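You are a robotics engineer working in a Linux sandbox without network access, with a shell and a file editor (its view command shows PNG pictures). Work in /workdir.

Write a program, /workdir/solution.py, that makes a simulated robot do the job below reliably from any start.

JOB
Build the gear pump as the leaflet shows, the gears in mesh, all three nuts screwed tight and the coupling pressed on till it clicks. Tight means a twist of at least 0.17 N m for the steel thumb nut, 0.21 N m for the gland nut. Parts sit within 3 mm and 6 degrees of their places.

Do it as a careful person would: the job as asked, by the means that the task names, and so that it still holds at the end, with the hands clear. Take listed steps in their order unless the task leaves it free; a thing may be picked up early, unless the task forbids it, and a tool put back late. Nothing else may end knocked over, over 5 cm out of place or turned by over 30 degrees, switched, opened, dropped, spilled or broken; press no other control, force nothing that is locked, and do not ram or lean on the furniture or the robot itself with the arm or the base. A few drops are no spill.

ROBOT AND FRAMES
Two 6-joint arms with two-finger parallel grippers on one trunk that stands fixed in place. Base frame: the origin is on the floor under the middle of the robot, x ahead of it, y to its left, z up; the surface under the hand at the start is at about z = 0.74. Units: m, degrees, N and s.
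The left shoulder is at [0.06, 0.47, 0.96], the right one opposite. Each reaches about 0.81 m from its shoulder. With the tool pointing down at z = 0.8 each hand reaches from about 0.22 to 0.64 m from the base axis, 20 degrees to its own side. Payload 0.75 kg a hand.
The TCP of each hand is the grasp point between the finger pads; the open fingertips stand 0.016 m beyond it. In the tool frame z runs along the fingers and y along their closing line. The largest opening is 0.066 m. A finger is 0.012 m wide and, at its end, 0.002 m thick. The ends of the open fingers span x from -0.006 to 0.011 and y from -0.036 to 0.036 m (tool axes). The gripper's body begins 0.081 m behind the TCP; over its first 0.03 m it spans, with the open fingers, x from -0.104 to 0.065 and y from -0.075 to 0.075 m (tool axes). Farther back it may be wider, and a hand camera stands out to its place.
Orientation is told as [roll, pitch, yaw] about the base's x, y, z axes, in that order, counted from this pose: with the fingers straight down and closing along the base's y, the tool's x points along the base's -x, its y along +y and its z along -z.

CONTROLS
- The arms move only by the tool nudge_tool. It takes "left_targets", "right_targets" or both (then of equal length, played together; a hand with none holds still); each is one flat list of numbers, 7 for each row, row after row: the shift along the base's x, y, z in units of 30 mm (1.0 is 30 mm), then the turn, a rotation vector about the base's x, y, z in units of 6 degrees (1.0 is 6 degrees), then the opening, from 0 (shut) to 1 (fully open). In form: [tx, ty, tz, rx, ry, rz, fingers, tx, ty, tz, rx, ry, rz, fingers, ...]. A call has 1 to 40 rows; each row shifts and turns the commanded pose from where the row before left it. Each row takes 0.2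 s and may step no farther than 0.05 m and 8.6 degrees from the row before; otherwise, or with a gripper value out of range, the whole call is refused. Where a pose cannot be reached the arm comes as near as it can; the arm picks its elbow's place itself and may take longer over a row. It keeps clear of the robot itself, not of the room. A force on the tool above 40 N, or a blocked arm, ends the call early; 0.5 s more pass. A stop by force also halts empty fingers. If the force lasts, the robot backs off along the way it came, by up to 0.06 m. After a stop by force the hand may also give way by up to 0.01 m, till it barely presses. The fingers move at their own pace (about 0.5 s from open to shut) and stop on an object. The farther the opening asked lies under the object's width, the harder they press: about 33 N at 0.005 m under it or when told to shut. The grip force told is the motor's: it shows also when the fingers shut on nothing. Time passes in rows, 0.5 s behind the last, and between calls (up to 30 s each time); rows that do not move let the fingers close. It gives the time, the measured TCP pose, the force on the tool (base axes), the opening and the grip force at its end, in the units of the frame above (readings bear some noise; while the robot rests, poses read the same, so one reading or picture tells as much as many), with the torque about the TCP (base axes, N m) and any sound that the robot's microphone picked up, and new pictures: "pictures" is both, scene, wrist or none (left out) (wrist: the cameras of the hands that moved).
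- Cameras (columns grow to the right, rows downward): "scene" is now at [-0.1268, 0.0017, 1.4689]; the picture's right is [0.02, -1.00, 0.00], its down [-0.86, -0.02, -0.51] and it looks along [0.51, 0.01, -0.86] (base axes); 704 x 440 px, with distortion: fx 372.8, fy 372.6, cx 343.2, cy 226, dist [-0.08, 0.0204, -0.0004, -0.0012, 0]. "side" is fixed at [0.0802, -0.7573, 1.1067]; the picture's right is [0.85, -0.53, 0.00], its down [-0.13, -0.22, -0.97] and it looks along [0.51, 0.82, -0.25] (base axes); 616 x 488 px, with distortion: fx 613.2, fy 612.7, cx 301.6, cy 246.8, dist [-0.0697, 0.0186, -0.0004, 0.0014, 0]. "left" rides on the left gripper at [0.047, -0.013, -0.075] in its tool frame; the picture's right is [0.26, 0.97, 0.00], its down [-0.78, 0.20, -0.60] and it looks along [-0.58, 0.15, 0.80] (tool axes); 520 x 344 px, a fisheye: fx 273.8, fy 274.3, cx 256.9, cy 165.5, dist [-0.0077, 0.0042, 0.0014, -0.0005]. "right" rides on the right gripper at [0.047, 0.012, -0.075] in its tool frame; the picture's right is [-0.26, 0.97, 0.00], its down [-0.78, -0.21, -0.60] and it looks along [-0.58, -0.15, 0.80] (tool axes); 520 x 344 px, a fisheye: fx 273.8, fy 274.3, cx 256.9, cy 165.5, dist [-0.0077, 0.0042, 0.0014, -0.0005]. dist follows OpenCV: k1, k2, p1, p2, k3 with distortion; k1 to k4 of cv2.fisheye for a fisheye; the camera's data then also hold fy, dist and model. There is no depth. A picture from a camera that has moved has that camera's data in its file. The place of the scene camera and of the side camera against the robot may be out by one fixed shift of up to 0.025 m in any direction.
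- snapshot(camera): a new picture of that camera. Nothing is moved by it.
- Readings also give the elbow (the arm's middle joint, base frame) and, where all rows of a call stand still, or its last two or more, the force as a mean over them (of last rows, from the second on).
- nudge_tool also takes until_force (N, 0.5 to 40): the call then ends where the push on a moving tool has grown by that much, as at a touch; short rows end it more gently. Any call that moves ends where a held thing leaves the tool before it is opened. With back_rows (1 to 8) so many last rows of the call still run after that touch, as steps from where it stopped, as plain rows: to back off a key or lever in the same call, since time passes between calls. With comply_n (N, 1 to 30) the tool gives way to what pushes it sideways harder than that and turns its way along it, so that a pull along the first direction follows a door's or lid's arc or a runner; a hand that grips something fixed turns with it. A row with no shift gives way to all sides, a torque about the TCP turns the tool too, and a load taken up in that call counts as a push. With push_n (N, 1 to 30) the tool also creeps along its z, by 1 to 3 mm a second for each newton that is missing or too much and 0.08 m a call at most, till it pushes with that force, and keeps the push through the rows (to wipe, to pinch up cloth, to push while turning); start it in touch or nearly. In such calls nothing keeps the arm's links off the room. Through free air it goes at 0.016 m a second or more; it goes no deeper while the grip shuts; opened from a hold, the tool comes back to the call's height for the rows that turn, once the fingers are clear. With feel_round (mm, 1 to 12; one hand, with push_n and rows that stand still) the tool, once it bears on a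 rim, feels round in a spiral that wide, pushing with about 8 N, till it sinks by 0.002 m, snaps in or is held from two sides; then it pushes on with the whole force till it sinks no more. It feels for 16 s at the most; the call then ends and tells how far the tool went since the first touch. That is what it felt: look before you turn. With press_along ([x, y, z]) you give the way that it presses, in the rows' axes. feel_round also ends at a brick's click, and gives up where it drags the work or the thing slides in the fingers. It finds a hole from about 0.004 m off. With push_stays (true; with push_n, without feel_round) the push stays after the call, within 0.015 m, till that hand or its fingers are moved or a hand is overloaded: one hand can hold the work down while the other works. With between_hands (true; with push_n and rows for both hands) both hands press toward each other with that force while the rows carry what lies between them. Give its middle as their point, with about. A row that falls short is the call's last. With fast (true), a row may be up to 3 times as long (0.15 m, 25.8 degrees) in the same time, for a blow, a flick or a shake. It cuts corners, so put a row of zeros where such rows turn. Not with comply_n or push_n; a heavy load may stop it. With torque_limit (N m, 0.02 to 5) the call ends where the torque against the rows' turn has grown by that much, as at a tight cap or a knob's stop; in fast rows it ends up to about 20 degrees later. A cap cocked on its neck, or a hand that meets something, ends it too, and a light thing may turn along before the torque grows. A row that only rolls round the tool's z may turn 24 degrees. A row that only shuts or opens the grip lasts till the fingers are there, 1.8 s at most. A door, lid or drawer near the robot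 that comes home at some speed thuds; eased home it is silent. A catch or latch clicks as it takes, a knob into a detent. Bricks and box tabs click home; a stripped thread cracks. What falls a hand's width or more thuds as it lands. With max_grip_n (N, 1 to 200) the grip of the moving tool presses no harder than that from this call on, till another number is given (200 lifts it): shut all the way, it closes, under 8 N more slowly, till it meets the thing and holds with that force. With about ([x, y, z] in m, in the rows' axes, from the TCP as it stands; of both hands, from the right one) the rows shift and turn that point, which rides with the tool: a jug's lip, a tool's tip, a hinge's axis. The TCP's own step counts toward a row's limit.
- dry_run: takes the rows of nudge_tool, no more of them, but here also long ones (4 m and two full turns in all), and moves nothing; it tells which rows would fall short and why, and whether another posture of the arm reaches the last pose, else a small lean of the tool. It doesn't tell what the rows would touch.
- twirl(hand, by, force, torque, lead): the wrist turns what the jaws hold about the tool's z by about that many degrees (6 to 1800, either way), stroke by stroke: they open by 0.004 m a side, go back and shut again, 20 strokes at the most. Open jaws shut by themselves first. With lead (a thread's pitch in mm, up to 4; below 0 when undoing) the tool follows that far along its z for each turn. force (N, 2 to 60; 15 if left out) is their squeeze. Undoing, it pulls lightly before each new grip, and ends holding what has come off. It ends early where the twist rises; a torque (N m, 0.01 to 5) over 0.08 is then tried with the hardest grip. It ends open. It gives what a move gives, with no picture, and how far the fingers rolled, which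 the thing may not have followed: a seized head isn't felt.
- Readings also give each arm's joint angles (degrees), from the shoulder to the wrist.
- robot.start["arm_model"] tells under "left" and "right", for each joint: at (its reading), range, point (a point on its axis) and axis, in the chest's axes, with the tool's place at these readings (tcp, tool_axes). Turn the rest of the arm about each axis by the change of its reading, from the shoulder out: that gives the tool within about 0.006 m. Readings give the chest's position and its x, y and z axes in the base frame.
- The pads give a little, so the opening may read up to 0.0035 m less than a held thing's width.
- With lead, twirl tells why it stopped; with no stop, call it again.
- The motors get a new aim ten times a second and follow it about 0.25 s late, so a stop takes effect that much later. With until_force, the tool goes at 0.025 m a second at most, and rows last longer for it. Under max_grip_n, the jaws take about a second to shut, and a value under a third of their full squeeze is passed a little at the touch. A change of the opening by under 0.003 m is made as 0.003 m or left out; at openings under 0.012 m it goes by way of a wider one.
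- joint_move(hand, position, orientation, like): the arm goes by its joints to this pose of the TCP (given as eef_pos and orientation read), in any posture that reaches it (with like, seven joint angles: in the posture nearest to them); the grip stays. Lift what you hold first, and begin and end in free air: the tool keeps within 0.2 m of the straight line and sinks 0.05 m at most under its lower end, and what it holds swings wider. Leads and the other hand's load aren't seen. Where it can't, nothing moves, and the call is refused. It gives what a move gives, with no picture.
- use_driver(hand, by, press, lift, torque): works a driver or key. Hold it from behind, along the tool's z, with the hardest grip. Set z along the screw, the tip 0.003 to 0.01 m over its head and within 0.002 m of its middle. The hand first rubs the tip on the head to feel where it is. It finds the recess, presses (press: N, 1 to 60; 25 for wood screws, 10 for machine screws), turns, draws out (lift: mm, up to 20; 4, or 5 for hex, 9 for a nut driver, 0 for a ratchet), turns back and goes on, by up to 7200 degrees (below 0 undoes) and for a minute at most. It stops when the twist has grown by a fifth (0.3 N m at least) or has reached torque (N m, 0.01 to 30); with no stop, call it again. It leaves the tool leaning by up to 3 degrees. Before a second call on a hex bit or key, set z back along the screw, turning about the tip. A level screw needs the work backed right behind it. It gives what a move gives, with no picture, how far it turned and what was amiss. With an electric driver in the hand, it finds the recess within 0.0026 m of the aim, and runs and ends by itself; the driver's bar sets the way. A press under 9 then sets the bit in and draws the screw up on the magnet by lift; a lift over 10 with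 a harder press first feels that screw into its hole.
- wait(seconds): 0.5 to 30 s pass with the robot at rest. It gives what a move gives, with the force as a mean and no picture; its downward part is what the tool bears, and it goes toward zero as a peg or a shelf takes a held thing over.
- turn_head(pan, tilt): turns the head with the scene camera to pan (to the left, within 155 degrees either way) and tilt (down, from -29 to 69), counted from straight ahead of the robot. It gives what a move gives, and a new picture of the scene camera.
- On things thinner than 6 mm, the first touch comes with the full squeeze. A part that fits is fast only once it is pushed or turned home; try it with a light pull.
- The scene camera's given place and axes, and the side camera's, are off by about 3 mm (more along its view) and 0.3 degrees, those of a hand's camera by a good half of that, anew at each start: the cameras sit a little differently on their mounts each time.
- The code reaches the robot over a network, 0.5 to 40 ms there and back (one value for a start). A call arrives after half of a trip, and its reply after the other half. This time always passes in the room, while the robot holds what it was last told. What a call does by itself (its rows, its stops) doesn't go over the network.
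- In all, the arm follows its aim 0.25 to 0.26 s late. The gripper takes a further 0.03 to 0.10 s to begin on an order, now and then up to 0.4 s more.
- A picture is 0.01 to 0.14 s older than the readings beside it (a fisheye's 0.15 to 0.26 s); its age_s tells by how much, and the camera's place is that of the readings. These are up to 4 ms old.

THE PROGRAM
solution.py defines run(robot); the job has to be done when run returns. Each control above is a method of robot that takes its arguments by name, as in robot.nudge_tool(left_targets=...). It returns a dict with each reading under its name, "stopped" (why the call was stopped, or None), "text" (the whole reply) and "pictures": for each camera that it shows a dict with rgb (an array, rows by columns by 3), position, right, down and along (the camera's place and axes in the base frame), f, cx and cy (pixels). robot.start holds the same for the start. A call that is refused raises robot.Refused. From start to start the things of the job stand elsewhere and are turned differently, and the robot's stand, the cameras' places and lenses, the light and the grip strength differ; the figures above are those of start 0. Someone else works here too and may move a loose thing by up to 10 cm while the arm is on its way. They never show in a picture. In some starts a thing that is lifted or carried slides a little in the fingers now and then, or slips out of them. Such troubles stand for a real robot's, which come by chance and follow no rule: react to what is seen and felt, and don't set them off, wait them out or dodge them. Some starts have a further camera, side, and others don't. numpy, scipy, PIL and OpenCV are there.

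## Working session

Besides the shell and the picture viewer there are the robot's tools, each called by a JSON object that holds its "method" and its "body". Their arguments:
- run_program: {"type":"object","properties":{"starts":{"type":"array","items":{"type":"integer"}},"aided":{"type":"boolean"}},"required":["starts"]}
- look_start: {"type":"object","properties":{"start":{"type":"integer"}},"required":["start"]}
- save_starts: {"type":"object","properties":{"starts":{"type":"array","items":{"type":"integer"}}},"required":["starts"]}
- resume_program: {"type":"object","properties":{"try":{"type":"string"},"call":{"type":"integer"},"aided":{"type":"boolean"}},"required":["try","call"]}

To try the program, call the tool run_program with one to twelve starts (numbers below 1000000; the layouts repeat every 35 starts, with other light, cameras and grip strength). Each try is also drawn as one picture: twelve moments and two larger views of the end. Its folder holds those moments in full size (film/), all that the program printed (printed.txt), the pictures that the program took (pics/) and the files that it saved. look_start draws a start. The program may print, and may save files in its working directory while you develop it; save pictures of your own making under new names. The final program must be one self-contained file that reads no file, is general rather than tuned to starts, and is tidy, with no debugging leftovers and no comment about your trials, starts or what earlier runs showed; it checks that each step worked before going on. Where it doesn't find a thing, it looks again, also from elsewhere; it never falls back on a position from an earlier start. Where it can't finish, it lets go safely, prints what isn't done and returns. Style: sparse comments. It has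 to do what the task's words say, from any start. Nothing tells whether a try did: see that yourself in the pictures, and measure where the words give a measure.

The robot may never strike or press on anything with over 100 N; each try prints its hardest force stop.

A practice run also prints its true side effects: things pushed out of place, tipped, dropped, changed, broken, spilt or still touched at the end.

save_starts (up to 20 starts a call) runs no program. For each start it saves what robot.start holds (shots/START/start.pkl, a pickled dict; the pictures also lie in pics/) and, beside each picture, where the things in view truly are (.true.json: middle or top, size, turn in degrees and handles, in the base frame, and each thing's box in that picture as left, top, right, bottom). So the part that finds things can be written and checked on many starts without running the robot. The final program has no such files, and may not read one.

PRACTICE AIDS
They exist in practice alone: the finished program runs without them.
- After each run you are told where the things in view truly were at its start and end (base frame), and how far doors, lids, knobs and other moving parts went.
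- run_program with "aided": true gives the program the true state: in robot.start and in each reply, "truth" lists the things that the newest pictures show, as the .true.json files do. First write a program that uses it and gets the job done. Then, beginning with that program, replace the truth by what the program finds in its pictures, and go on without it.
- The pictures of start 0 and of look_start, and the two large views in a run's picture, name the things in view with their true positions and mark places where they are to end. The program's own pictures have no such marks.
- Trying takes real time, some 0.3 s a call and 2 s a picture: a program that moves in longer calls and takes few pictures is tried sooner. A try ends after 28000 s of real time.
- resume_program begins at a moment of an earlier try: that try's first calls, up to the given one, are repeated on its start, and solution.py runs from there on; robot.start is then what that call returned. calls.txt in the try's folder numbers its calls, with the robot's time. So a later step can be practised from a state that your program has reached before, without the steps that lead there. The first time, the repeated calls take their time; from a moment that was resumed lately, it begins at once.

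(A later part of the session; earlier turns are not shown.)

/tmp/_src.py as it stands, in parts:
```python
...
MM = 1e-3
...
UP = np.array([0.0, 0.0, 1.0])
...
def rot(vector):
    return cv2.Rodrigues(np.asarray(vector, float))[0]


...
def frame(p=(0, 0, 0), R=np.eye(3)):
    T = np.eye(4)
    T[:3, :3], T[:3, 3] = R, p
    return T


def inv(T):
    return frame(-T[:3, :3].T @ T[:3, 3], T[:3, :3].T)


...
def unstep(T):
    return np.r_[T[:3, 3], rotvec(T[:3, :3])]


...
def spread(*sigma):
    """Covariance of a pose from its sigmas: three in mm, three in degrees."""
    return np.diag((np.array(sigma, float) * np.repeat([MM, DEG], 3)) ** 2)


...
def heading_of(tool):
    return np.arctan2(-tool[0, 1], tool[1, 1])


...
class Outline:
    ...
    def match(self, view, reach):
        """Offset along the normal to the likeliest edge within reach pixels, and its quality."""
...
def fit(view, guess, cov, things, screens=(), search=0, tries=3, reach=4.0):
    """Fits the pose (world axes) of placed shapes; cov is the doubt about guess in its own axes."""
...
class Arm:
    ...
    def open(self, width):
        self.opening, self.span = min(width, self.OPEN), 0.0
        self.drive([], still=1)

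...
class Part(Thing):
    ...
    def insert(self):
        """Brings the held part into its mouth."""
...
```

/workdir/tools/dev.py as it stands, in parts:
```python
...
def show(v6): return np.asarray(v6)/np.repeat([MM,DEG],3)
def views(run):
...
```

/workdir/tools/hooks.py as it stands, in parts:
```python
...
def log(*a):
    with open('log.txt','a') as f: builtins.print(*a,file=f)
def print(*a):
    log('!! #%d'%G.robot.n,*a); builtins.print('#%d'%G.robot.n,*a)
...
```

```bash
cd /workdir; cat > /tmp/t2.py <<'E'
import sys; sys.path.insert(0,'/workdir/tools')
from dev import *
import glob,os
rem={'drive gear':49,'idler gear':11.5,'dowel pin':19,'bush':6.6,'thumb nut':13,'gland nut':11,'coupling':15,'seal':8.5,'gear case':13.5,'cover':11}
ims=[]
for run in sorted(glob.glob('/workdir/runs/053*')+glob.glob('/workdir/runs/049*')):
  run=os.path.basename(run)
  A=[m for m in views(run) if m['name'].startswith('held')]
  low=[m for m in A if m['support']<0.42]
  print(run,len(A),len(low),flush=True)
  for m in low:
    if run=='053_start119' and m['name']=='held drive gear': continue
    v=m['view'](); guess=m['guess']; things=[(globals()[s],p) for s,p in m['things']]; screens=[(globals()[s],p) for s,p in m['screens']]
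    axes=np.kron(np.eye(2), guess[:3,:3].T@rot(UP*heading_of(m['tool'])))
    pin=m['name']=='held dowel pin'
    res=[]
    for down in np.arange(8,rem[m['name'][5:]],10):
        cov=axes@spread(.7 if pin else 3,.3,4,1,1.5 if pin else 8,1.5)@axes.T
        f=fit(v,guess@frame(-UP*down*MM),cov,things,screens,22,5); res.append(f)
    if not res: print('   ',m['n'],m['name'],round(m['support'],2),'-'); continue
    f=max(res,key=lambda f:f.merit)
    print('   ',m['n'],m['name'],round(m['support'],2),round(m['count']),'->',round(f.support,2),round(f.count),show(unstep(inv(guess)@f.pose)).round(0))
E
python3 /tmp/t2.py 2>&1 | tail -120
```

```text
049_start35 62 1
    58 held dowel pin 0.0 0 -> 0.21 1 [  0.   0. -17.   0.   0.  -0.]
049_start36 64 1
    61 held dowel pin 0.0 0 -> 0.0 0 [-0. -0. -8. -0. -0.  0.]
049_start37 61 1
    55 held dowel pin 0.0 0 -> 0.0 0 [-0. -0. -8.  0.  0.  0.]
049_start38 63 1
    57 held dowel pin 0.0 0 -> 0.0 0 [-0. -0. -8.  0.  0.  0.]
049_start39 59 3
    45 held dowel pin 0.0 0 -> 0.38 4 [-0.  0. -8. -0. -0. -0.]
    56 held dowel pin 0.0 0 -> 0.0 0 [-0. -0. -8. -0.  0.  0.]
    178 held seal 0.38 10 -> 0.53 8 [-0. -2. -2.  0. -0. -0.]
049_start63 63 1
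    58 held dowel pin 0.0 0 -> 0.0 0 [-0. -0. -8.  0.  0.  0.]
049_start64 63 2
    52 held dowel pin 0.38 13 -> 0.22 13 [ -0.   0. -15.   0.   0.  -0.]
    57 held dowel pin 0.0 0 -> 0.0 0 [-0.  0. -8.  0.  0.  0.]
049_start65 62 3
    51 held dowel pin 0.0 0 -> 0.0 0 [-0.  0. -8.  0.  0.  0.]
    57 held dowel pin 0.41 13 -> 0.24 11 [-0.  0. -9.  0.  0.  0.]
    62 held dowel pin 0.0 0 -> 0.0 0 [-0. -0. -8.  0.  0.  0.]
049_start66 62 3
    58 held dowel pin 0.38 6 -> 0.41 13 [ -0.   0. -18.   0.   0.   0.]
    61 held dowel pin 0.0 0 -> 0.0 0 [-0. -0. -8. -0.  0. -0.]
    182 held seal 0.39 9 -> 0.64 10 [  1.   3. -16.   1.  -0.  -0.]
049_start67 60 2
    47 held dowel pin 0.0 0 -> 0.56 5 [ -0.   0. -18.  -0.  -0.   0.]
    58 held dowel pin 0.0 0 -> 0.0 0 [ 0. -0. -8.  0.  0.  0.]
049_start68 41 1
    58 held dowel pin 0.0 0 -> 0.0 0 [-0.  0. -8.  0.  0.  0.]
049_start69 62 3
    44 held dowel pin 0.35 13 -> 0.33 17 [ 0. -0. -9. -0. -0.  0.]
    45 held dowel pin 0.4 3 -> 0.29 3 [-0.  0. -8. -0.  0.  0.]
    56 held dowel pin 0.0 0 -> 0.0 0 [-0. -0. -8.  0.  0.  0.]
053_start110 62 1
    55 held dowel pin 0.0 0 -> 0.0 0 [-0. -0. -8.  0.  0.  0.]
053_start111 63 3
    57 held dowel pin 0.0 0 -> 0.0 0 [ 0. -0. -8.  0.  0.  0.]
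    86 held gear case 0.34 101 -> 0.23 77 [ 0.  0. -5. -1.  1.  1.]
    87 held gear case 0.29 89 -> 0.22 70 [  0.   0. -10.  -0.   0.   0.]
053_start112 64 1
    64 held dowel pin 0.0 0 -> 0.0 0 [-0. -0. -8.  0.  0.  0.]
053_start113 63 3
    58 held dowel pin 0.0 0 -> 0.0 0 [ 0.  0. -8.  0.  0.  0.]
    81 held gear case 0.32 91 -> 0.19 61 [ 0. -2. -5. -2. -1. -1.]
    82 held gear case 0.3 88 -> 0.23 71 [ 0.  2. -4. -0. -1. -1.]
053_start114 64 1
    193 held seal 0.29 6 -> 0.12 4 [-1. -1. -7.  4. -3.  0.]
053_start115 66 0
053_start116 60 2
    44 held dowel pin 0.39 3 -> 0.42 4 [  0.   0. -11.  -0.  -0.   0.]
    55 held dowel pin 0.0 0 -> 0.55 3 [ 0. -0. -8. -0.  0. -0.]
053_start117 59 1
    56 held dowel pin 0.0 0 -> 0.0 0 [-0.  0. -8.  0.  0.  0.]
053_start118 62 3
    56 held dowel pin 0.37 5 -> 0.3 6 [-0. -0. -6.  0. -0. -0.]
    57 held dowel pin 0.0 0 -> 0.0 0 [-0. -0. -8.  0.  0. -0.]
    182 held seal 0.38 10 -> 0.22 6 [ 1.  2. -8.  2. -1. -0.]
053_start119 91 32
    40 held dowel pin 0.34 10 -> 0.23 12 [ -0.   0. -10.   0.   0.  -0.]
    45 held dowel pin 0.0 0 -> 0.46 4 [ -0.   0. -11.  -0.  -0.   0.]
    56 held dowel pin 0.0 0 -> 0.0 0 [ 0.  0. -8.  0.  0.  0.]
    243 held seal 0.37 9 -> 0.12 3 [ 0.  0. -8. -0.  0.  0.]
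053_start120 63 1
    55 held dowel pin 0.0 0 -> 0.0 0 [-0. -0. -8.  0.  0.  0.]
053_start121 67 4
    56 held dowel pin 0.0 0 -> 0.22 2 [  0.  -0. -18.   0.   0.  -0.]
    62 held dowel pin 0.35 10 -> 0.21 9 [-0.  0. -9.  0.  0.  0.]
    67 held dowel pin 0.0 0 -> 0.0 0 [-0.  0. -8.  0.  0.  0.]
    194 held seal 0.31 10 -> 0.41 16 [-4. -3.  2. -3.  4. -0.]
```

```bash
cd /workdir; for s in 115 121; do grep -n "STEP dowel" -A62 runs/053_start$s/log.txt | cut -c1-150 | grep -v "jig" | head -58; echo; done
```

```text
72:STEP dowel pin #105 t160
73-  take #105 dowel pin left heading 33 lean 48 put -57 [580.2 185.7   0.1]
74-    fit #110 spot dowel pin [ 0.  -1.1 -0.2  0.  -0.   0. ] 0.47 15 pic 37 ok 
75-    fit #113 spot dowel pin [-0.2 -0.   0.3 -0.  -0.  -0. ] 0.52 25 pic 38 ok 
76-    fit #115 spot dowel pin [ 0.3  0.1  1.2 -0.  -0.  -0. ] 0.75 40 pic 39 ok 
77-  shut #116 [-0.2 -1.   0.2] w 6.7 33.4
78-    fit #119 held dowel pin [-0.1  0.1  0.3  0.2 -0.1 -0. ] 0.83 31 pic 40 near 0.83 far 0.84 lean 47.7 
79-  insert #119 dowel pin
80-      #123 line/hover     [-2.4 -1.6 30.1] [ 0.   3.8 -0.1] F [ 2. -2.  4.]
82-    fit #124 held dowel pin [-0.2 -0.1 -0.3 -0.8  1.9  0. ] 0.62 24 pic 42 near 0.50 far 0.62 lean 49.7 
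83-      #125 line/insert    [-5.3 -2.2 17.2] [-0.1  4.3  0. ] F [ 18. -12.  -6.]
84-      #126 line/hover     [-7.3 -3.   8.6] [-0.3  4.5 -0.1] F [-2.  2.  2.]
86-    fit #127 held dowel pin [ 0.  -0.   0.1 -0.1 -0.2 -0. ] 0.54 21 pic 44 near 0.54 far 0.62 lean 49.6 
87-      #128 line/rake      [-6.2 -2.1  2. ] [-0.2  4.2 -0. ] F [-12.   8.   3.]
88-      #129 rake/insert    [-3.2  1.1 -0. ] [-0.1  3.8  0. ] F [-12.  10.   5.]
89-      #130 slide/rake     [-2.8  1.3 -0.1] [-0.1  3.7  0.1] F [-11.   8.   6.]
90-      #131 slide/rake     [-0.9  1.9  0.1] [-0.   3.5  0.2] F [-13.   8.   4.]
91-      #132 ease/rake      [-0.7  1.9 -0. ] [0.  3.5 0.2] F [-1.  1.  5.]
92-      #133 ease/rake      [-0.4  2.2  0.1] [0.2 3.6 0.2] F [-14.  11.   4.]
93-      #134 slide/rake     [0.1 2.7 0.1] [0.2 3.5 0.3] F [-14.  10.   6.]
94-      #135 ease/rake      [0.8 2.6 0.1] [0.2 3.2 0.2] F [ 3. -2.  5.]
95-      #136 ease/rake      [0.8 2.5 0.2] [0.1 3.3 0.3] F [-13.  10.   4.]
96-      #137 slide/rake     [2.2 2.8 0.1] [0.1 3.4 0.5] F [-14.  10.   4.]
97-      #138 ease/rake      [2.3 2.7 0.1] [0.1 3.3 0.4] F [-8.  6.  6.]
98-      #139 ease/rake      [2.3 2.7 0.1] [0.1 3.3 0.4] F [-8.  6.  4.]
99-      #140 slide/rake     [2.8 2.7 0.2] [0.1 3.3 0.4] F [-8.  5.  4.]
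100-      #141 ease/rake      [3.6 2.7 0.1] [0.2 3.  0.5] F [ 3. -2.  4.]
101-      #142 ease/rake      [3.6 2.6 0.2] [0.2 3.2 0.5] F [-13.  10.   4.]
102-      #143 line/rise      [ 4.7  2.6 10.4] [0.4 3.  0.3] F [ 18. -13.  -5.]
103-      #144 line/insert    [-7.1 -0.2 17.1] [-0.1  4.  -0. ] F [11. -9. -7.]
104-      #145 line/hover     [-6.8  0.4 10.2] [0.1 4.1 0. ] F [-12.   9.   4.]
106-    fit #146 held dowel pin [-0.1 -0.1 -0.  -0.3  0.  -0. ] 0.70 28 pic 46 near 0.70 far 0.73 lean 49.8 
107-      #147 line/rake      [-6.4  0.1  3.6] [ 0.1  4.3 -0.1] F [-13.   9.   4.]
108-      #148 rake/insert    [-3.5  1.9  0.2] [ 0.4  3.8 -0.1] F [-7.  4.  4.]
109-      #149 slide/rake     [-1.6  2.1  0.1] [ 0.4  3.5 -0. ] F [-9.  5.  6.]
110-      #150 slide/rake     [-1.1  2.   0.1] [0.3 3.4 0.1] F [-13.   9.   6.]
111-      #151 ease/rake      [-0.9  2.2 -0. ] [0.3 3.3 0.2] F [-9.  7.  6.]
112-      #152 ease/rake      [-0.1  2.2  0.2] [0.1 3.6 0.4] F [-14.   9.   4.]
113-      #153 slide/rake     [1.  2.3 0.3] [0.1 3.5 0.5] F [-14.  11.   5.]
114-      #154 ease/rake      [1.1 2.2 0.3] [0.2 3.5 0.5] F [-13.  10.   5.]
115-      #155 ease/rake      [1.2 2.2 0.3] [0.2 3.5 0.5] F [-7.  5.  4.]
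116-      #156 slide/rake     [1.2 2.1 0.3] [0.2 3.5 0.5] F [-7.  5.  4.]
117-      #157 ease/rake      [2.4 0.7 0.1] [0.2 3.3 0.4] F [ 2. -0.  4.]
118-      #158 ease/rake      [2.4 0.7 0.1] [0.2 3.4 0.5] F [-13.   8.   5.]
119-      #159 slide/rake     [2.7 0.5 0.2] [0.2 3.5 0.4] F [-14.  10.   4.]
120-      #160 ease/rake      [3.5 0.5 0.2] [0.2 3.2 0.4] F [ 4. -2.  4.]
121-      #161 ease/rake      [3.3 0.3 0.1] [0.2 3.4 0.5] F [-13.  10.   4.]
122-      #162 line/rise      [ 1.5 -1.3  4.3] [-0.2  4.   0.3] F [ 7. -4. -6.]
123-      #163 line/insert    [-5.1  2.3 18.8] [0.1 3.8 0.2] F [ 16. -12.  -6.]
124-      #164 line/hover     [-6.7  1.8  9.1] [ 0.1  4.1 -0.1] F [1. 0. 3.]
126-    fit #165 held dowel pin [-0.  -0.   0.  -0.3 -0.3 -0. ] 0.65 26 pic 48 near 0.65 far 0.70 lean 49.7 
127-      #166 line/rake      [-6.1  1.5  3.8] [ 0.   4.2 -0.2] F [-15.  10.   4.]
128-      #167 rake/insert    [-4.   2.2  0.3] [-0.  4. -0.] F [-13.   9.   6.]
129-      #168 slide/rake     [-1.   3.3  0.4] [0.1 3.5 0.1] F [-8.  6.  4.]
130-      #169 ease/rake      [-0.6  3.3  0.3] [0.1 3.4 0.1] F [-12.   9.   3.]
131-      #170 ease/rake      [-0.3  3.2  0.7] [0.2 3.3 0.1] F [ 2. -2.  2.]
132-      #171 slide/rake     [-0.3  3.1  0.3] [0.1 3.3 0.1] F [-3.  2.  4.]
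133-      #172 ease/rake      [0.5 2.5 0.3] [0.1 3.1 0.3] F [-5.  4.  5.]

77:STEP dowel pin #110 t165
78-  take #110 dowel pin left heading 33 lean 48 put -58 [590.8 216.2  -0.2]
79-    fit #115 spot dowel pin [ 0.5  0.4  0.3 -0.   0.   0. ] 0.38 13 pic 37 NO 
80-    fit #118 spot dowel pin [ 0.1 -0.3  0.6 -0.  -0.  -0. ] 0.47 23 pic 38 ok 
81-    fit #120 spot dowel pin [-0.1  0.1  0.4 -0.  -0.  -0. ] 0.72 37 pic 39 ok 
82-  shut #121 [ 0.1  0.1 -0.4] w 6.8 29.9
83-    fit #124 held dowel pin [-0.2  0.1 -0.   0.1  0.4 -0. ] 0.65 21 pic 40 near 0.65 far 0.65 lean 48.1 
84-  insert #124 dowel pin
85-      #128 line/hover     [-2.6 -1.3 28.6] [-0.   3.9 -0.1] F [ 1. -1.  3.]
87-    fit #129 held dowel pin [-0.1 -0.  -0.2 -0.1  0.3  0. ] 0.57 19 pic 42 near 0.57 far 0.62 lean 48.4 
88-      #130 line/insert    [-5.7 -1.2 18.2] [-0.2  4.   0.1] F [ 9. -7. -1.]
89-      #131 line/hover     [-6.2 -0.8  9.3] [ 0.   4.  -0.2] F [-2.  2.  2.]
91-    fit #132 held dowel pin [-0.3 -0.  -0.3 -0.1  0.5  0. ] 0.60 20 pic 44 near 0.60 far 0.56 lean 48.8 
92-      #133 line/rake      [-5.  -0.6  5.2] [0.  3.8 0.1] F [-8.  6.  3.]
93-      #134 rake/insert    [-4.2  0.5 -0.5] [-0.2  3.8 -0.1] F [-11.   7.   5.]
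94-      #135 slide/rake     [-1.8  1.4 -0.3] [-0.1  3.4  0. ] F [-12.   8.   4.]
95-      #136 slide/rake     [-1.6  1.7 -0.3] [-0.   3.5  0.1] F [-12.   9.   5.]
96-      #137 slide/rake     [ 0.2  2.6 -0.4] [0.1 3.3 0.2] F [-12.   9.   5.]
97-      #138 ease/rake      [ 0.4  2.6 -0.5] [0.2 3.3 0.3] F [-2.  2.  6.]
98-      #139 ease/rake      [ 1.1  3.  -0.3] [0.  3.4 0.5] F [-13.   9.   5.]
99-      #140 slide/rake     [ 1.2  2.9 -0.3] [0.1 3.4 0.6] F [-10.   7.   4.]
100-      #141 ease/rake      [ 1.9  2.9 -0.4] [0.1 3.1 0.6] F [ 4. -1.  5.]
101-      #142 ease/rake      [ 1.6  2.8 -0.3] [0.1 3.3 0.6] F [-10.   8.   5.]
102-      #143 slide/rake     [ 2.6  2.7 -0. ] [0.2 3.3 0.6] F [-13.   9.   4.]
103-      #144 ease/rake      [ 3.3  2.5 -0.2] [0.2 3.  0.6] F [ 4. -2.  5.]
104-      #145 ease/rake      [ 3.2  2.4 -0.2] [0.3 3.2 0.6] F [-11.   8.   4.]
105-      #146 line/rise      [4.2 2.2 7.8] [0.5 2.8 0.4] F [ 14. -11.  -7.]
106-      #147 line/insert    [-6.7 -0.2 16.9] [-0.1  3.9  0. ] F [ 16. -12.  -6.]
107-      #148 line/hover     [-6.1 -0.2  8.5] [ 0.1  3.8 -0.1] F [-11.   7.   4.]
109-    fit #149 held dowel pin [-0.1  0.1  0.1  0.1  0.1  0. ] 0.67 23 pic 46 near 0.67 far 0.69 lean 48.8 
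110-      #150 line/rake      [-5.2 -0.5  2.8] [-0.1  4.  -0.2] F [-12.   8.   2.]
111-      #151 rake/insert    [-3.2  1.7 -0.1] [0.2 3.5 0.2] F [-10.   7.   4.]
112-      #152 slide/rake     [-2.6  1.8 -0.1] [0.2 3.4 0.2] F [-10.   8.   5.]
113-      #153 slide/rake     [-0.7  2.4  0.1] [0.3 3.2 0.4] F [-7.  6.  5.]
114-      #154 ease/rake      [-0.8  2.2  0.1] [0.2 3.2 0.4] F [-8.  6.  6.]
115-      #155 ease/rake      [ 0.   2.4 -0. ] [0.2 3.4 0.5] F [-8.  5.  4.]
116-      #156 slide/rake     [ 0.5  2.3 -0.1] [0.3 3.2 0.3] F [-6.  5.  4.]
117-      #157 ease/rake      [ 0.8  2.2 -0.1] [0.1 3.1 0.5] F [ 7. -3.  4.]
118-      #158 ease/rake      [ 0.8  1.8 -0.2] [0.1 3.1 0.3] F [-10.   7.   4.]
119-      #159 slide/rake     [ 0.8  1.8 -0.1] [0.1 3.2 0.2] F [-12.   9.   5.]
120-      #160 ease/rake      [ 1.3  1.8 -0.3] [0.1 3.  0.6] F [ 8. -5.  7.]
121-      #161 ease/rake      [ 1.2  1.  -0.2] [0.1 3.2 0.5] F [-9.  6.  4.]
122-      #162 slide/rake     [ 3.8  0.9 -0.2] [0.  3.  0.5] F [-13.   9.   5.]
123-      #163 ease/rake      [ 4.4  0.7 -0.3] [0.1 2.8 0.5] F [ 5. -3.  6.]
124-      #164 ease/rake      [ 4.6  0.8 -0.3] [0.1 2.7 0.6] F [-3.  2.  4.]
125-      #165 line/rise      [5.  0.7 7.4] [0.1 2.4 0.6] F [ 18. -12.  -7.]
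126-      #166 line/insert    [-6.   0.4 16.4] [-0.1  3.8  0. ] F [ 14. -12.  -6.]
127-      #167 line/hover     [-5.8  0.3 11.4] [ 0.1  3.5 -0.3] F [-7.  5.  3.]
129-    fit #168 held dowel pin [-0.1  0.1  0.1  0.1  0.   0. ] 0.68 23 pic 48 near 0.68 far 0.68 lean 48.8 
130-      #169 line/rake      [-5.8  0.4  3.4] [ 0.1  3.9 -0.3] F [-12.   9.   3.]
131-      #170 rake/insert    [-3.1  2.  -0.1] [0.1 3.6 0.1] F [-11.   7.   5.]
132-      #171 slide/rake     [-2.1  2.3 -0.3] [0.1 3.4 0. ] F [-13.   8.   5.]
133-      #172 slide/rake     [-0.1  3.2 -0. ] [0.1 3.2 0.2] F [-11.   8.   5.]
134-      #173 ease/rake      [ 0.1  3.3 -0.1] [0.2 3.1 0.2] F [ 2. -1.  4.]
135-      #174 ease/rake      [ 0.3  3.4 -0. ] [0.2 3.2 0.3] F [-13.   9.   4.]
136-      #175 slide/rake     [0.3 3.3 0. ] [0.1 3.3 0.3] F [-11.   8.   5.]
137-      #176 ease/rake      [ 1.   3.4 -0.1] [0.3 3.1 0.6] F [-1.  0.  5.]
138-      #177 ease/rake      [ 0.8  2.9 -0.1] [0.2 3.2 0.3] F [-11.   8.   6.]
```

```bash
cd /workdir; cat src/e_arm.py; sed -n 1,121p src/d_chain.py
```

```text
# ---------------------------------------------------------------- the arms

HEAVY = 2.0


class Trouble(Exception):
    """A step didn't work."""


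class Slipped(Trouble):
    """The fingers have lost what they held."""


class Blocked(Trouble):
    """A move has been stopped."""


class Arm:
    """Moves one soft arm to true poses: each joint is led by as much as weight and friction hold it back."""

    OPEN = 0.066
    LIFTS = 0.555  # farther out, the shoulder can't raise a heavy part
    DROOP = np.array([0, 1.0, 0.73, 7.4, 3.7, 0]) * DEG
    PLAY = np.array([0.11, 0.21, 0.3, 0.1, 0.15, 0.1]) * DEG
    PLAY_BY_LOAD = np.array([0, 0.51, 0, 0, 0, 0]) * DEG
    GIVE = np.array([0, 0.28, 0.17, 0.3, 0.4, 5.0]) * DEG

    def __init__(self, robot, side):
        self.robot, self.side = robot, side
        self.chain = Chain(robot.start, side)
        self.trim = np.zeros(12)
        self.trim_cov = np.diag(np.array([0.02, 0.08, 0.08, 0.06, 0.06, 0.03, 0.03, 0.1, 0.08, 0.05, 0.05, 0.05]) * DEG) ** 2
        self.opening, self.span, self.parked, self.clicked = self.OPEN, 0.0, False, False
        self.weight, self.push, self.centre, self.bare = 0.0, 0.0, np.zeros(3), None
        self.note(robot.start)
        self.aim, self.lost = self.q + self.band(self.q)[0], True
        picture = robot.start["pictures"][side]
        self.lens = inv(self.chain.read(self.q)) @ View(picture).pose
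        self.lens_doubt = spread(1.2, 1.2, 2, 0.12, 0.12, 0.12)
        self.find_lens(picture)

    def note(self, reply):
        self.reply = reply
        self.q = self.chain.angles(reply, self.side)
        self.pose = self.chain.true(self.q)
        self.width = reply[self.side + "_grip_width"]
        self.force = np.array(reply.get(self.side + "_mean force", reply[self.side + "_wrist_force"]))
        self.twist = reply[self.side + "_moment"][2]
        self.clicked |= bool(re.search(r"heard:.*(snap|click)", reply.get("text", "")))

    def out(self, pose):
        return np.linalg.norm(pose[:2, 3] - self.chain.shoulder[:2])

    def find_lens(self, picture):
        """Finds how the camera sits on the hand from the edges of the fingers."""
        view, A = View(picture), adjoint(self.lens)
        view.pose = self.lens
        found = fit(view, HERE, A @ self.lens_doubt @ A.T, [(finger_shape(self.width), HERE)], search=12, reach=5)
        if found.support > 0.7:
            self.lens = inv(found.pose) @ self.lens
            self.lens_doubt = np.linalg.inv(np.linalg.inv(self.lens_doubt) + A.T @ found.info @ A)

    def look(self):
        self.drive([], still=1, pictures="wrist")
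        view = View(self.reply["pictures"][self.side])
        view.pose = self.pose @ self.lens
        for hull in finger_hulls(self.width):
            view.cover(apply(inv(self.lens), hull))
        return view

    def band(self, q):
        """Middle and half width of the range of leads within which each joint stays put."""
        load = self.chain.load(q)
        cargo = self.GIVE * (self.weight - self.push) * self.chain.lever(q, self.centre)
        return (self.DROOP * load + cargo + self.trim[:6],
                self.PLAY + self.PLAY_BY_LOAD * np.abs(load + cargo / DEG * 0.6) + self.trim[6:])

    def carry(self, weight, centre=np.zeros(3)):
        """Tells of a load in the hand; what is learnt under a heavy one is forgotten with it."""
        if self.weight > HEAVY:
            self.trim, self.trim_cov, self.chain.error, self.chain.cov = self.bare
        if weight > HEAVY:
            self.bare = [a.copy() for a in (self.trim, self.trim_cov, self.chain.error, self.chain.cov)]
            self.chain.cov[14:, 14:] += spread(0.4, 0.4, 0.4, 0.1, 0.1, 0.1)
        self.weight, self.push, self.centre = weight, 0.0, centre
        self.pose = self.chain.true(self.q)

    def learn_band(self, ways):
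        k = np.nonzero(ways)[0]
        middle, half = self.band(self.q)
        back = np.linalg.pinv(self.chain.forward(self.q)[1])[k]
        noise = back @ spread(0.6, 0.6, 0.6, 0.23, 0.23, 0.23) @ back.T + np.eye(len(k)) * (0.06 * DEG) ** 2
        H = np.c_[np.eye(6), np.diag(ways)][k]
        self.trim_cov[:6, :6] += np.eye(6) * (0.015 * DEG) ** 2
        self.trim_cov += np.diag(np.array([0, 2, 1, 1, 1, 2, 0, 0, 0, 0, 0, 0]) * 0.01 * DEG * self.weight) ** 2
        miss, cov = (self.aim - self.q - middle - half * ways)[k], H @ self.trim_cov @ H.T + noise
        if len(k) and miss @ np.linalg.solve(cov, miss) < 25:
            gain = self.trim_cov @ H.T @ np.linalg.inv(cov)
            self.trim += gain @ miss
            self.trim_cov -= gain @ H @ self.trim_cov
        elif len(k):
            self.trim_cov[k, k] += (0.3 * miss) ** 2

    def drive(self, aims, still=0, **options):
        """Sends commanded joint angles as rows."""
        rows, last = [], self.chain.read(self.aim)
        for aim in aims:
            T = self.chain.read(aim)
            row = np.r_[(T[:3, 3] - last[:3, 3]) / 0.03, rotvec(T[:3, :3] @ last[:3, :3].T) / (6 * DEG)]
            n = int(max(np.linalg.norm(row[:3]) / 1.6, np.linalg.norm(row[3:]) / 1.4)) + 1
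            rows += [row / n] * n
            last, self.aim = T, aim
        rows += [np.zeros(6)] * still
        for k in range(0, len(rows), 40):
            flat = [round(float(v), 5) for row in rows[k:k + 40] for v in (*row, self.opening / self.OPEN)]
            self.note(self.robot.nudge_tool(**{self.side + "_targets": flat}, **options))
            stopped = self.reply["stopped"] or ("is now the" in self.reply["text"] and "out of reach")
            if stopped:
                self.jump(self.q)
            if self.width < self.span - 4 * MM:
                raise Slipped(f"the {self.side} hand holds nothing")
            if stopped:
                raise Blocked(stopped)

    def track(self, path, free=True, **options):
        """Follows a path of joint angles, taking up each joint's friction ahead of its motion."""
        at, aims, least = self.q, [], 0.06 * DEG
        ways, spent = np.zeros(6), self.weight > HEAVY and self.out(self.pose) > self.LIFTS + 0.05
        for k, q in enumerate(path):
            ahead = path[min(k + 2, len(path) - 1)] - at
            ways = np.where(np.abs(ahead) > least, np.sign(ahead), ways)
            ways[SHOULDER] = max(ways[SHOULDER], 0) if spent else ways[SHOULDER]
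            middle, half = self.band(q)
            if k == 0 and np.abs(self.q + middle + half * ways - self.aim).max() > 0.5 * DEG:
                aims.append(self.q + middle + 0.8 * half * ways)
            aims.append(q + middle + half * ways)
            at = q
        before = self.q
        self.drive(aims, **options)
        if free:
            self.learn_band(ways * (ways * (self.q - before) > 0.1 * DEG))

    def follow(self, poses, **options):
        path = [self.q]
        for pose in poses:
            path.append(self.chain.solve(pose, path[-1], self.chain.true))
            if path[-1] is None:
                raise Trouble(f"the {self.side} arm can't reach a pose")
        self.track(path[1:], **options)

    def line(self, goal, pace=0.015, **options):
        """A straight way, pace metres a row."""
        start = self.pose
        shift, turn = goal[:3, 3] - start[:3, 3], rotvec(goal[:3, :3] @ start[:3, :3].T)
        n = int(max(np.linalg.norm(shift) / pace, np.linalg.norm(turn) / (7 * DEG))) + 1
        self.follow([frame(start[:3, 3] + shift * t, rot(turn * t) @ start[:3, :3])
                     for t in np.arange(1, n + 1) / n], **options)

    def rise(self, height, pace=0.005, back=0.0):
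        self.line(shifted(self.pose, UP * height - self.pose[:3, 2] * back), pace)

    def descend(self, goal, gain=0.6, pace=0.004):
        """Goes on down to goal's height, mending part of the sideways miss."""
        self.slide((goal[:3, 3] - self.pose[:3, 3]) * [gain, gain, 1], pace)

    def slide(self, shift, pace=0.002, **options):
        """Shifts the commanded pose as it is."""
        n, start = int(np.linalg.norm(shift) / pace) + 1, self.chain.read(self.aim)
        aims = [self.aim]
        for k in range(n):
            aims.append(self.chain.solve(shifted(start, np.multiply(shift, (k + 1) / n)), aims[-1]))
            if aims[-1] is None:
                raise Trouble(f"the {self.side} arm can't reach a pose")
        self.drive(aims[1:], **options)

    def jump(self, q):
        """Goes by the joints; this also makes the commanded pose known again."""
        middle, half = self.band(q)
        self.aim = q + middle + half * np.sign(q - self.q) * (np.abs(q - self.q) > 0.1 * DEG)
        T = self.chain.read(self.aim)
        try:
            self.note(self.robot.joint_move(
                hand=self.side, position=T[:3, 3].tolist(), like=np.insert(self.aim / DEG, 2, 0).tolist(),
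                orientation=Rotation.from_matrix(T[:3, :3] @ DOWN).as_euler("xyz", degrees=True).tolist()))
            self.lost = bool(self.reply["stopped"])
        except self.robot.Refused:
            self.lost = True
        if self.lost:
            self.aim = self.q.copy()

    def open(self, width):
        self.opening, self.span = min(width, self.OPEN), 0.0
        self.drive([], still=1)

    def shut(self, span):
        """Shuts on something that wide, and from then on checks that it is still there."""
        self.opening, self.span = 0.0, span
        self.drive([], still=1)
        if self.width > span + 4 * MM:
            raise Slipped(f"the {self.side} hand has caught something else")


# ---------------------------------------------------------------- kinematics

SHOULDER, ELBOW, BEND = 1, 2, 4


class Chain:
    """An arm's six joints, with the errors between its read and its true pose as a Kalman state."""

    JOINTS = [0, 1, 3, 4, 5, 6]
    ERRORS = np.r_[np.array([1.0, 1.2, 1.2, 3, 3, 3.5]) * DEG, 0.4 * DEG, 0.4 * DEG,
                   [12 * MM] * 3, 0.4 * DEG, 0.4 * DEG, 1.0 * DEG, [0.7 * MM] * 3, [0.15 * DEG] * 3]

    def __init__(self, start, side):
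        model = start["arm_model"][side]
        chest = frame(start["chest position"], np.array(start["chest axes"]).T)
        self.zero = np.array(model["at"])[self.JOINTS] * DEG
        self.limits = np.array(model["range"])[self.JOINTS] * DEG
        self.points = apply(chest, np.array(model["point"])[self.JOINTS])
        self.axes = unit(np.array(model["axis"])[self.JOINTS] @ chest[:3, :3].T)
        u, _, v = np.linalg.svd(np.array(model["tool_axes"]).T)
        self.tool = chest @ frame(model["tcp"], u @ v)
        self.error = np.zeros(len(self.ERRORS))
        self.cov = np.diag(self.ERRORS ** 2)

    @property
    def shift(self):
        """Where the robot stands in the frame that the jig was found in."""
        return self.error[8:11]

    @property
    def shoulder(self):
        return self.points[1] + self.shift

    def links(self, q):
        """The tool's pose as the motors read it, and each joint's axis and place."""
        R, p, axes, points = np.eye(3), np.zeros(3), np.zeros((6, 3)), np.zeros((6, 3))
        for j, angle in enumerate(q - self.zero):
            axes[j], points[j] = R @ self.axes[j], R @ self.points[j] + p
            R = R @ rot(self.axes[j] * angle)
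            p = points[j] - R @ self.points[j]
        return frame(p, R) @ self.tool, axes, points

    def read(self, q):
        return self.links(q)[0]

    def forward(self, q):
        """The read pose and its Jacobian."""
        T, axes, points = self.links(q)
        return T, np.vstack([np.cross(axes, T[:3, 3] - points).T, axes.T])

    def load(self, q):
        """The arm's weight about each joint, as a lever in metres."""
        T, axes, points = self.links(q)
        masses = [(0.75, points[2], 2), (1.1, apply(T, [0, 0, -0.2]), 3), (1.0, apply(T, [0, 0, -0.12]), 5)]
        return sum(m * np.cross(axes, at - points)[:, 2] * (np.arange(6) < n) for m, at, n in masses)

    def lever(self, q, point):
        T, axes, points = self.links(q)
        return np.cross(axes, apply(T, point) - points)[:, 2]

    def true(self, q, error=None):
        e = self.error if error is None else error
        lever = self.forward(q)[1][2, 1:3] / 0.5
        T = self.read(q + e[:6] + np.r_[0, e[6:8] * lever, 0, 0, 0])
        return frame(self.points[1]) @ step(e[8:14]) @ frame(-self.points[1]) @ T @ step(e[14:])

    def solve(self, goal, q, pose=None, damping=1e-7):
        """Joint angles near q that give the goal, or None."""
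        q = np.array(q, float)
        for _ in range(40):
            T, J = self.forward(q)
            T = pose(q) if pose else T
            miss = np.r_[goal[:3, 3] - T[:3, 3], rotvec(goal[:3, :3] @ T[:3, :3].T)]
            if np.abs(miss).max() < (2e-5 if pose else 1e-7):
                return q
            d = np.linalg.solve(J.T @ J + damping * np.eye(6), J.T @ miss)
            q += d * min(1, 0.4 / np.abs(d).max())
        return q if np.abs(miss).max() < 1e-3 else None

    def angles(self, reply, side):
        """Joint angles that agree best with both rounded readings, of the joints and of the tool."""
        q = np.array(reply[side + "_joint angles"])[self.JOINTS] * DEG
        R = Rotation.from_euler("xyz", reply[side + "_orientation"], degrees=True).as_matrix() @ DOWN
        T, J = self.forward(q)
        weight = np.repeat([0.04 * DEG / (0.05 * MM), 1], 3)
        miss = np.r_[reply[side + "_eef_pos"] - T[:3, 3], rotvec(R @ T[:3, :3].T)] * weight
        return q + np.linalg.lstsq(np.vstack([J * weight[:, None], np.eye(6)]), np.r_[miss, np.zeros(6)], rcond=None)[0]

    def stretch(self, pose):
        """Distance from the shoulder to the wrist."""
        return np.linalg.norm(apply(pose, [0, 0, -0.2]) - self.shoulder)

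    def posture(self, goal):
        """The joint angles for a true pose, with the wrist bent the usual way, or None."""
        toward = apply(goal, [0, 0, -0.2]) - self.shoulder
        seed = np.r_[np.arctan2(toward[1], toward[0]) * self.axes[0, 2], 0.6, 1.3, 0.1, 0.6, 0.0]
        q = self.solve(goal, seed, self.true)
        if q is not None and wrap(q[BEND]) < 0:
            q = self.solve(goal, np.r_[q[:3], q[3] + np.pi, -q[4], q[5] + np.pi], self.true)
        return None if q is None else wrap(q)

    def doubt(self, q, place):
        """How a place seen from the hand moves with each error, and its covariance."""
        back, seen = inv(place), inv(self.true(q)) @ place
        H = np.transpose([unstep(back @ self.true(q, self.error + d) @ seen) for d in np.eye(len(self.error)) * 1e-5]) / 1e-5
        return H, H @ self.cov @ H.T

    def learn(self, q, place, found):
        """Corrects the errors by a fit of something whose place is known."""
        self.cov[14:, 14:] += spread(0.1, 0.1, 0.1, 0.03, 0.03, 0.03)
        seen, before = inv(self.true(q)) @ found.pose, self.error
        for _ in range(2):
            H, cov = self.doubt(q, place)
            miss = unstep(inv(place) @ self.true(q) @ seen) - H @ (self.error - before)
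            cov += spread(0.15, 0.15, 0.15, 0.1, 0.1, 0.05)
            gain = self.cov @ H.T @ np.linalg.solve(np.eye(6) + found.info @ cov, found.info)
            self.error = before - gain @ miss
        self.cov = self.cov - gain @ H @ self.cov
        self.cov = (self.cov + self.cov.T) / 2
```

```bash
cd /workdir; cat > /tmp/t3.py <<'E'
import re,glob,numpy as np,collections
out=collections.defaultdict(list)
for f in sorted(glob.glob('/workdir/runs/053*/log.txt')+glob.glob('/workdir/runs/049*/log.txt')):
    step=None;cur=None;seq=[];k=0
    def flush():
        global cur
        if cur and len(cur)>1:
            a=np.array(cur[1:]); i=np.abs(a[:,0]+1).argmin(); seq.append('%+.1f%s'%(a[i,1],'*' if a[-1,2]<-.8 else ''))
        cur=None
    for l in list(open(f))+['STEP end #']:
        if l.startswith('STEP'):
            flush()
            if seq: out[step].append(f.split('/')[-2][9:]+':'+','.join(seq))
            k+=1; step='%02d '%k+l[5:l.index('#')];seq=[]
        m=re.match(r'\s+#\d+ (\S+)\s+\[([^\]]*)\]',l)
        if m and 'rake' in m[1]:
            if m[1]=='line/rake': flush(); cur=[]
            if cur is not None: cur.append([float(x) for x in m[2].split()])
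        elif m: flush()
for k,v in sorted(out.items()): print(k,' '.join(v))
E
python3 /tmp/t3.py
```

```text
01 bush  35:-0.4* 36:-0.2* 37:-0.2* 38:-0.4* 39:+0.2* 63:-0.2* 64:+0.1* 65:+0.2* 66:-0.1* 67:-0.5* 68:-0.2* 69:-0.5* 110:-0.3* 111:-0.3* 112:-0.1* 113:-0.3* 114:+0.2* 115:-0.4* 116:-0.6* 117:+0.2* 118:-0.6* 119:-0.1* 120:-0.5* 121:-0.3*
02 bush  35:-0.5* 36:-0.3* 37:-0.4* 38:-0.1* 39:-0.5* 63:-0.0* 64:-0.3* 65:-0.5* 66:-0.5* 67:-0.1* 68:-0.7,+0.1* 69:-0.3* 110:-0.3* 111:-1.5* 112:-0.2* 113:+0.0* 114:-0.3* 115:-0.6* 116:-0.0* 117:-0.2* 118:-0.2* 119:-0.5* 120:-0.6* 121:-0.1*
03 dowel pin  35:+1.4* 36:+2.0,+2.0,+2.7,-0.4* 37:-0.2* 38:+0.3* 39:-0.1* 63:+2.2,-0.1* 64:+1.1,+1.8* 65:+2.3,+1.3,+2.9,+0.4* 66:+0.4* 67:+1.1,+2.0* 68:-0.0* 69:-0.4* 110:-0.2* 111:+1.6* 112:+1.8,+2.2,+3.0,+1.0* 113:+1.2,+1.3* 114:-0.2* 115:+1.9,+2.2,+3.3,-0.4*,+3.3,-0.3* 116:-0.3* 117:+1.4* 118:+1.4,-0.3* 119:+0.8* 120:+0.5* 121:+1.7,+2.2,+3.2,-0.1*,+3.5,-0.2*
04 dowel pin  35:+2.2,+2.0* 36:-0.0* 37:+1.6* 38:+1.9,+1.0* 39:+2.2* 63:+0.0* 64:-0.3* 65:+1.4* 66:+2.1,+2.1,+2.7,-0.2* 67:+1.4* 68:-0.3* 69:+0.4* 110:-0.1* 111:+2.0,+1.0* 112:-0.3* 113:-0.1* 114:-0.3* 115:+1.1* 116:+1.2* 117:-0.1* 118:-0.2* 119:-0.2* 120:-0.1* 121:-0.2*
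05 gear case  35:+0.3* 36:+0.1* 37:-0.2* 38:-0.2* 39:-0.3* 63:-0.4* 64:+0.1* 65:-0.1* 66:+1.1* 67:-0.4* 68:-0.0* 69:-0.6* 110:-0.4* 111:-0.2* 112:+0.5* 113:+0.7* 114:+0.2* 115:-0.3* 116:-0.3* 117:-0.5* 118:-0.5* 119:-0.3* 120:+0.6* 121:+0.6*
06 drive gear  35:+0.3* 36:-0.0* 37:+0.6* 38:-0.2* 39:-0.3* 63:-0.9* 64:-0.2* 65:+0.9* 66:+2.0* 67:+0.8* 68:+0.9* 69:+0.7* 110:+1.6* 111:-0.2* 112:+0.2* 113:-0.1* 114:+0.6* 115:-0.7* 116:-0.5* 117:+0.6* 118:+1.3* 119:-1.7,-1.6,-1.4,-2.3,-0.9,-1.6,-1.1,-1.4,-0.3,-1.4,-1.4,-3.2,-1.8,-1.9,-1.3,-1.1,-1.5,-2.5,-0.5,-1.7,-1.5,-2.8,-0.3,-2.3*,-0.8* 120:+1.0* 121:+0.6*
07 idler gear  35:-0.2* 36:-0.6* 37:-1.8* 38:-0.2* 39:-0.8* 63:-1.5* 64:-1.7* 65:-0.4* 66:-0.8* 67:-0.4* 68:-1.3* 69:-1.2* 110:-1.4* 111:-0.7* 112:-2.1* 113:-0.3*,-1.2* 114:-1.3* 115:-2.1* 116:-1.4* 117:-1.3* 118:-0.9* 119:-2.6* 120:-0.3* 121:-0.5*
09 thumb nut  35:+0.8* 36:+0.6* 37:-0.1* 38:-0.7* 39:-0.5* 63:-0.9* 64:+1.0* 65:-0.5* 66:-0.8* 67:-1.1* 69:-0.2* 110:-0.3* 111:-0.0* 112:+0.2* 113:-0.2* 114:-0.0*,-0.2* 115:+0.3* 116:-0.4* 117:+0.1* 118:+1.4* 119:+1.1* 120:+0.7* 121:+0.6*
10 thumb nut  35:-0.2* 36:+0.4* 37:-0.3* 38:-0.7* 39:+0.0* 63:+0.5* 64:+0.0* 65:+1.0* 66:+0.8* 67:-0.2* 69:+0.7* 110:-0.5* 111:-0.4* 112:+0.8* 113:+0.3* 114:+0.2* 115:-0.2* 116:-0.3* 117:-0.0* 118:+0.6* 119:+0.5* 120:-0.4* 121:-0.1*
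11 seal  35:-0.4* 36:+0.3* 37:-0.9* 38:-0.1* 39:+0.8* 63:-0.2* 64:+1.4* 65:-0.3* 66:+0.7* 67:-0.1* 69:+0.2* 110:+0.4* 111:+0.5* 112:+0.2* 113:+0.4* 114:-0.0* 115:+1.4* 116:+0.2* 117:-0.7* 118:-0.2* 119:-0.2* 120:+0.0* 121:-0.6*
12 gland nut  35:+0.1* 36:+1.3* 37:-0.8* 38:+0.3* 39:+0.3* 63:-0.4* 64:+0.4* 65:+0.3* 66:-0.6* 67:-0.2* 69:+0.2* 110:+0.3* 111:+0.1* 112:+0.4* 113:-0.7* 114:-0.1* 115:-0.9* 116:-0.1* 117:-0.2* 118:+0.3* 119:+0.1* 120:+0.2* 121:+0.1*
13 coupling  35:+0.1* 36:-0.3* 37:+0.4* 38:-0.4* 39:-0.0* 63:+0.8* 64:+0.6* 65:-0.0* 66:+0.4* 67:+0.3* 69:+1.2* 110:+1.1* 111:-0.3* 112:-0.1* 113:-0.5* 114:+0.6* 115:+0.9* 116:-0.1* 117:-0.3* 118:+1.3* 119:-0.1* 120:+0.4* 121:+0.1*
```

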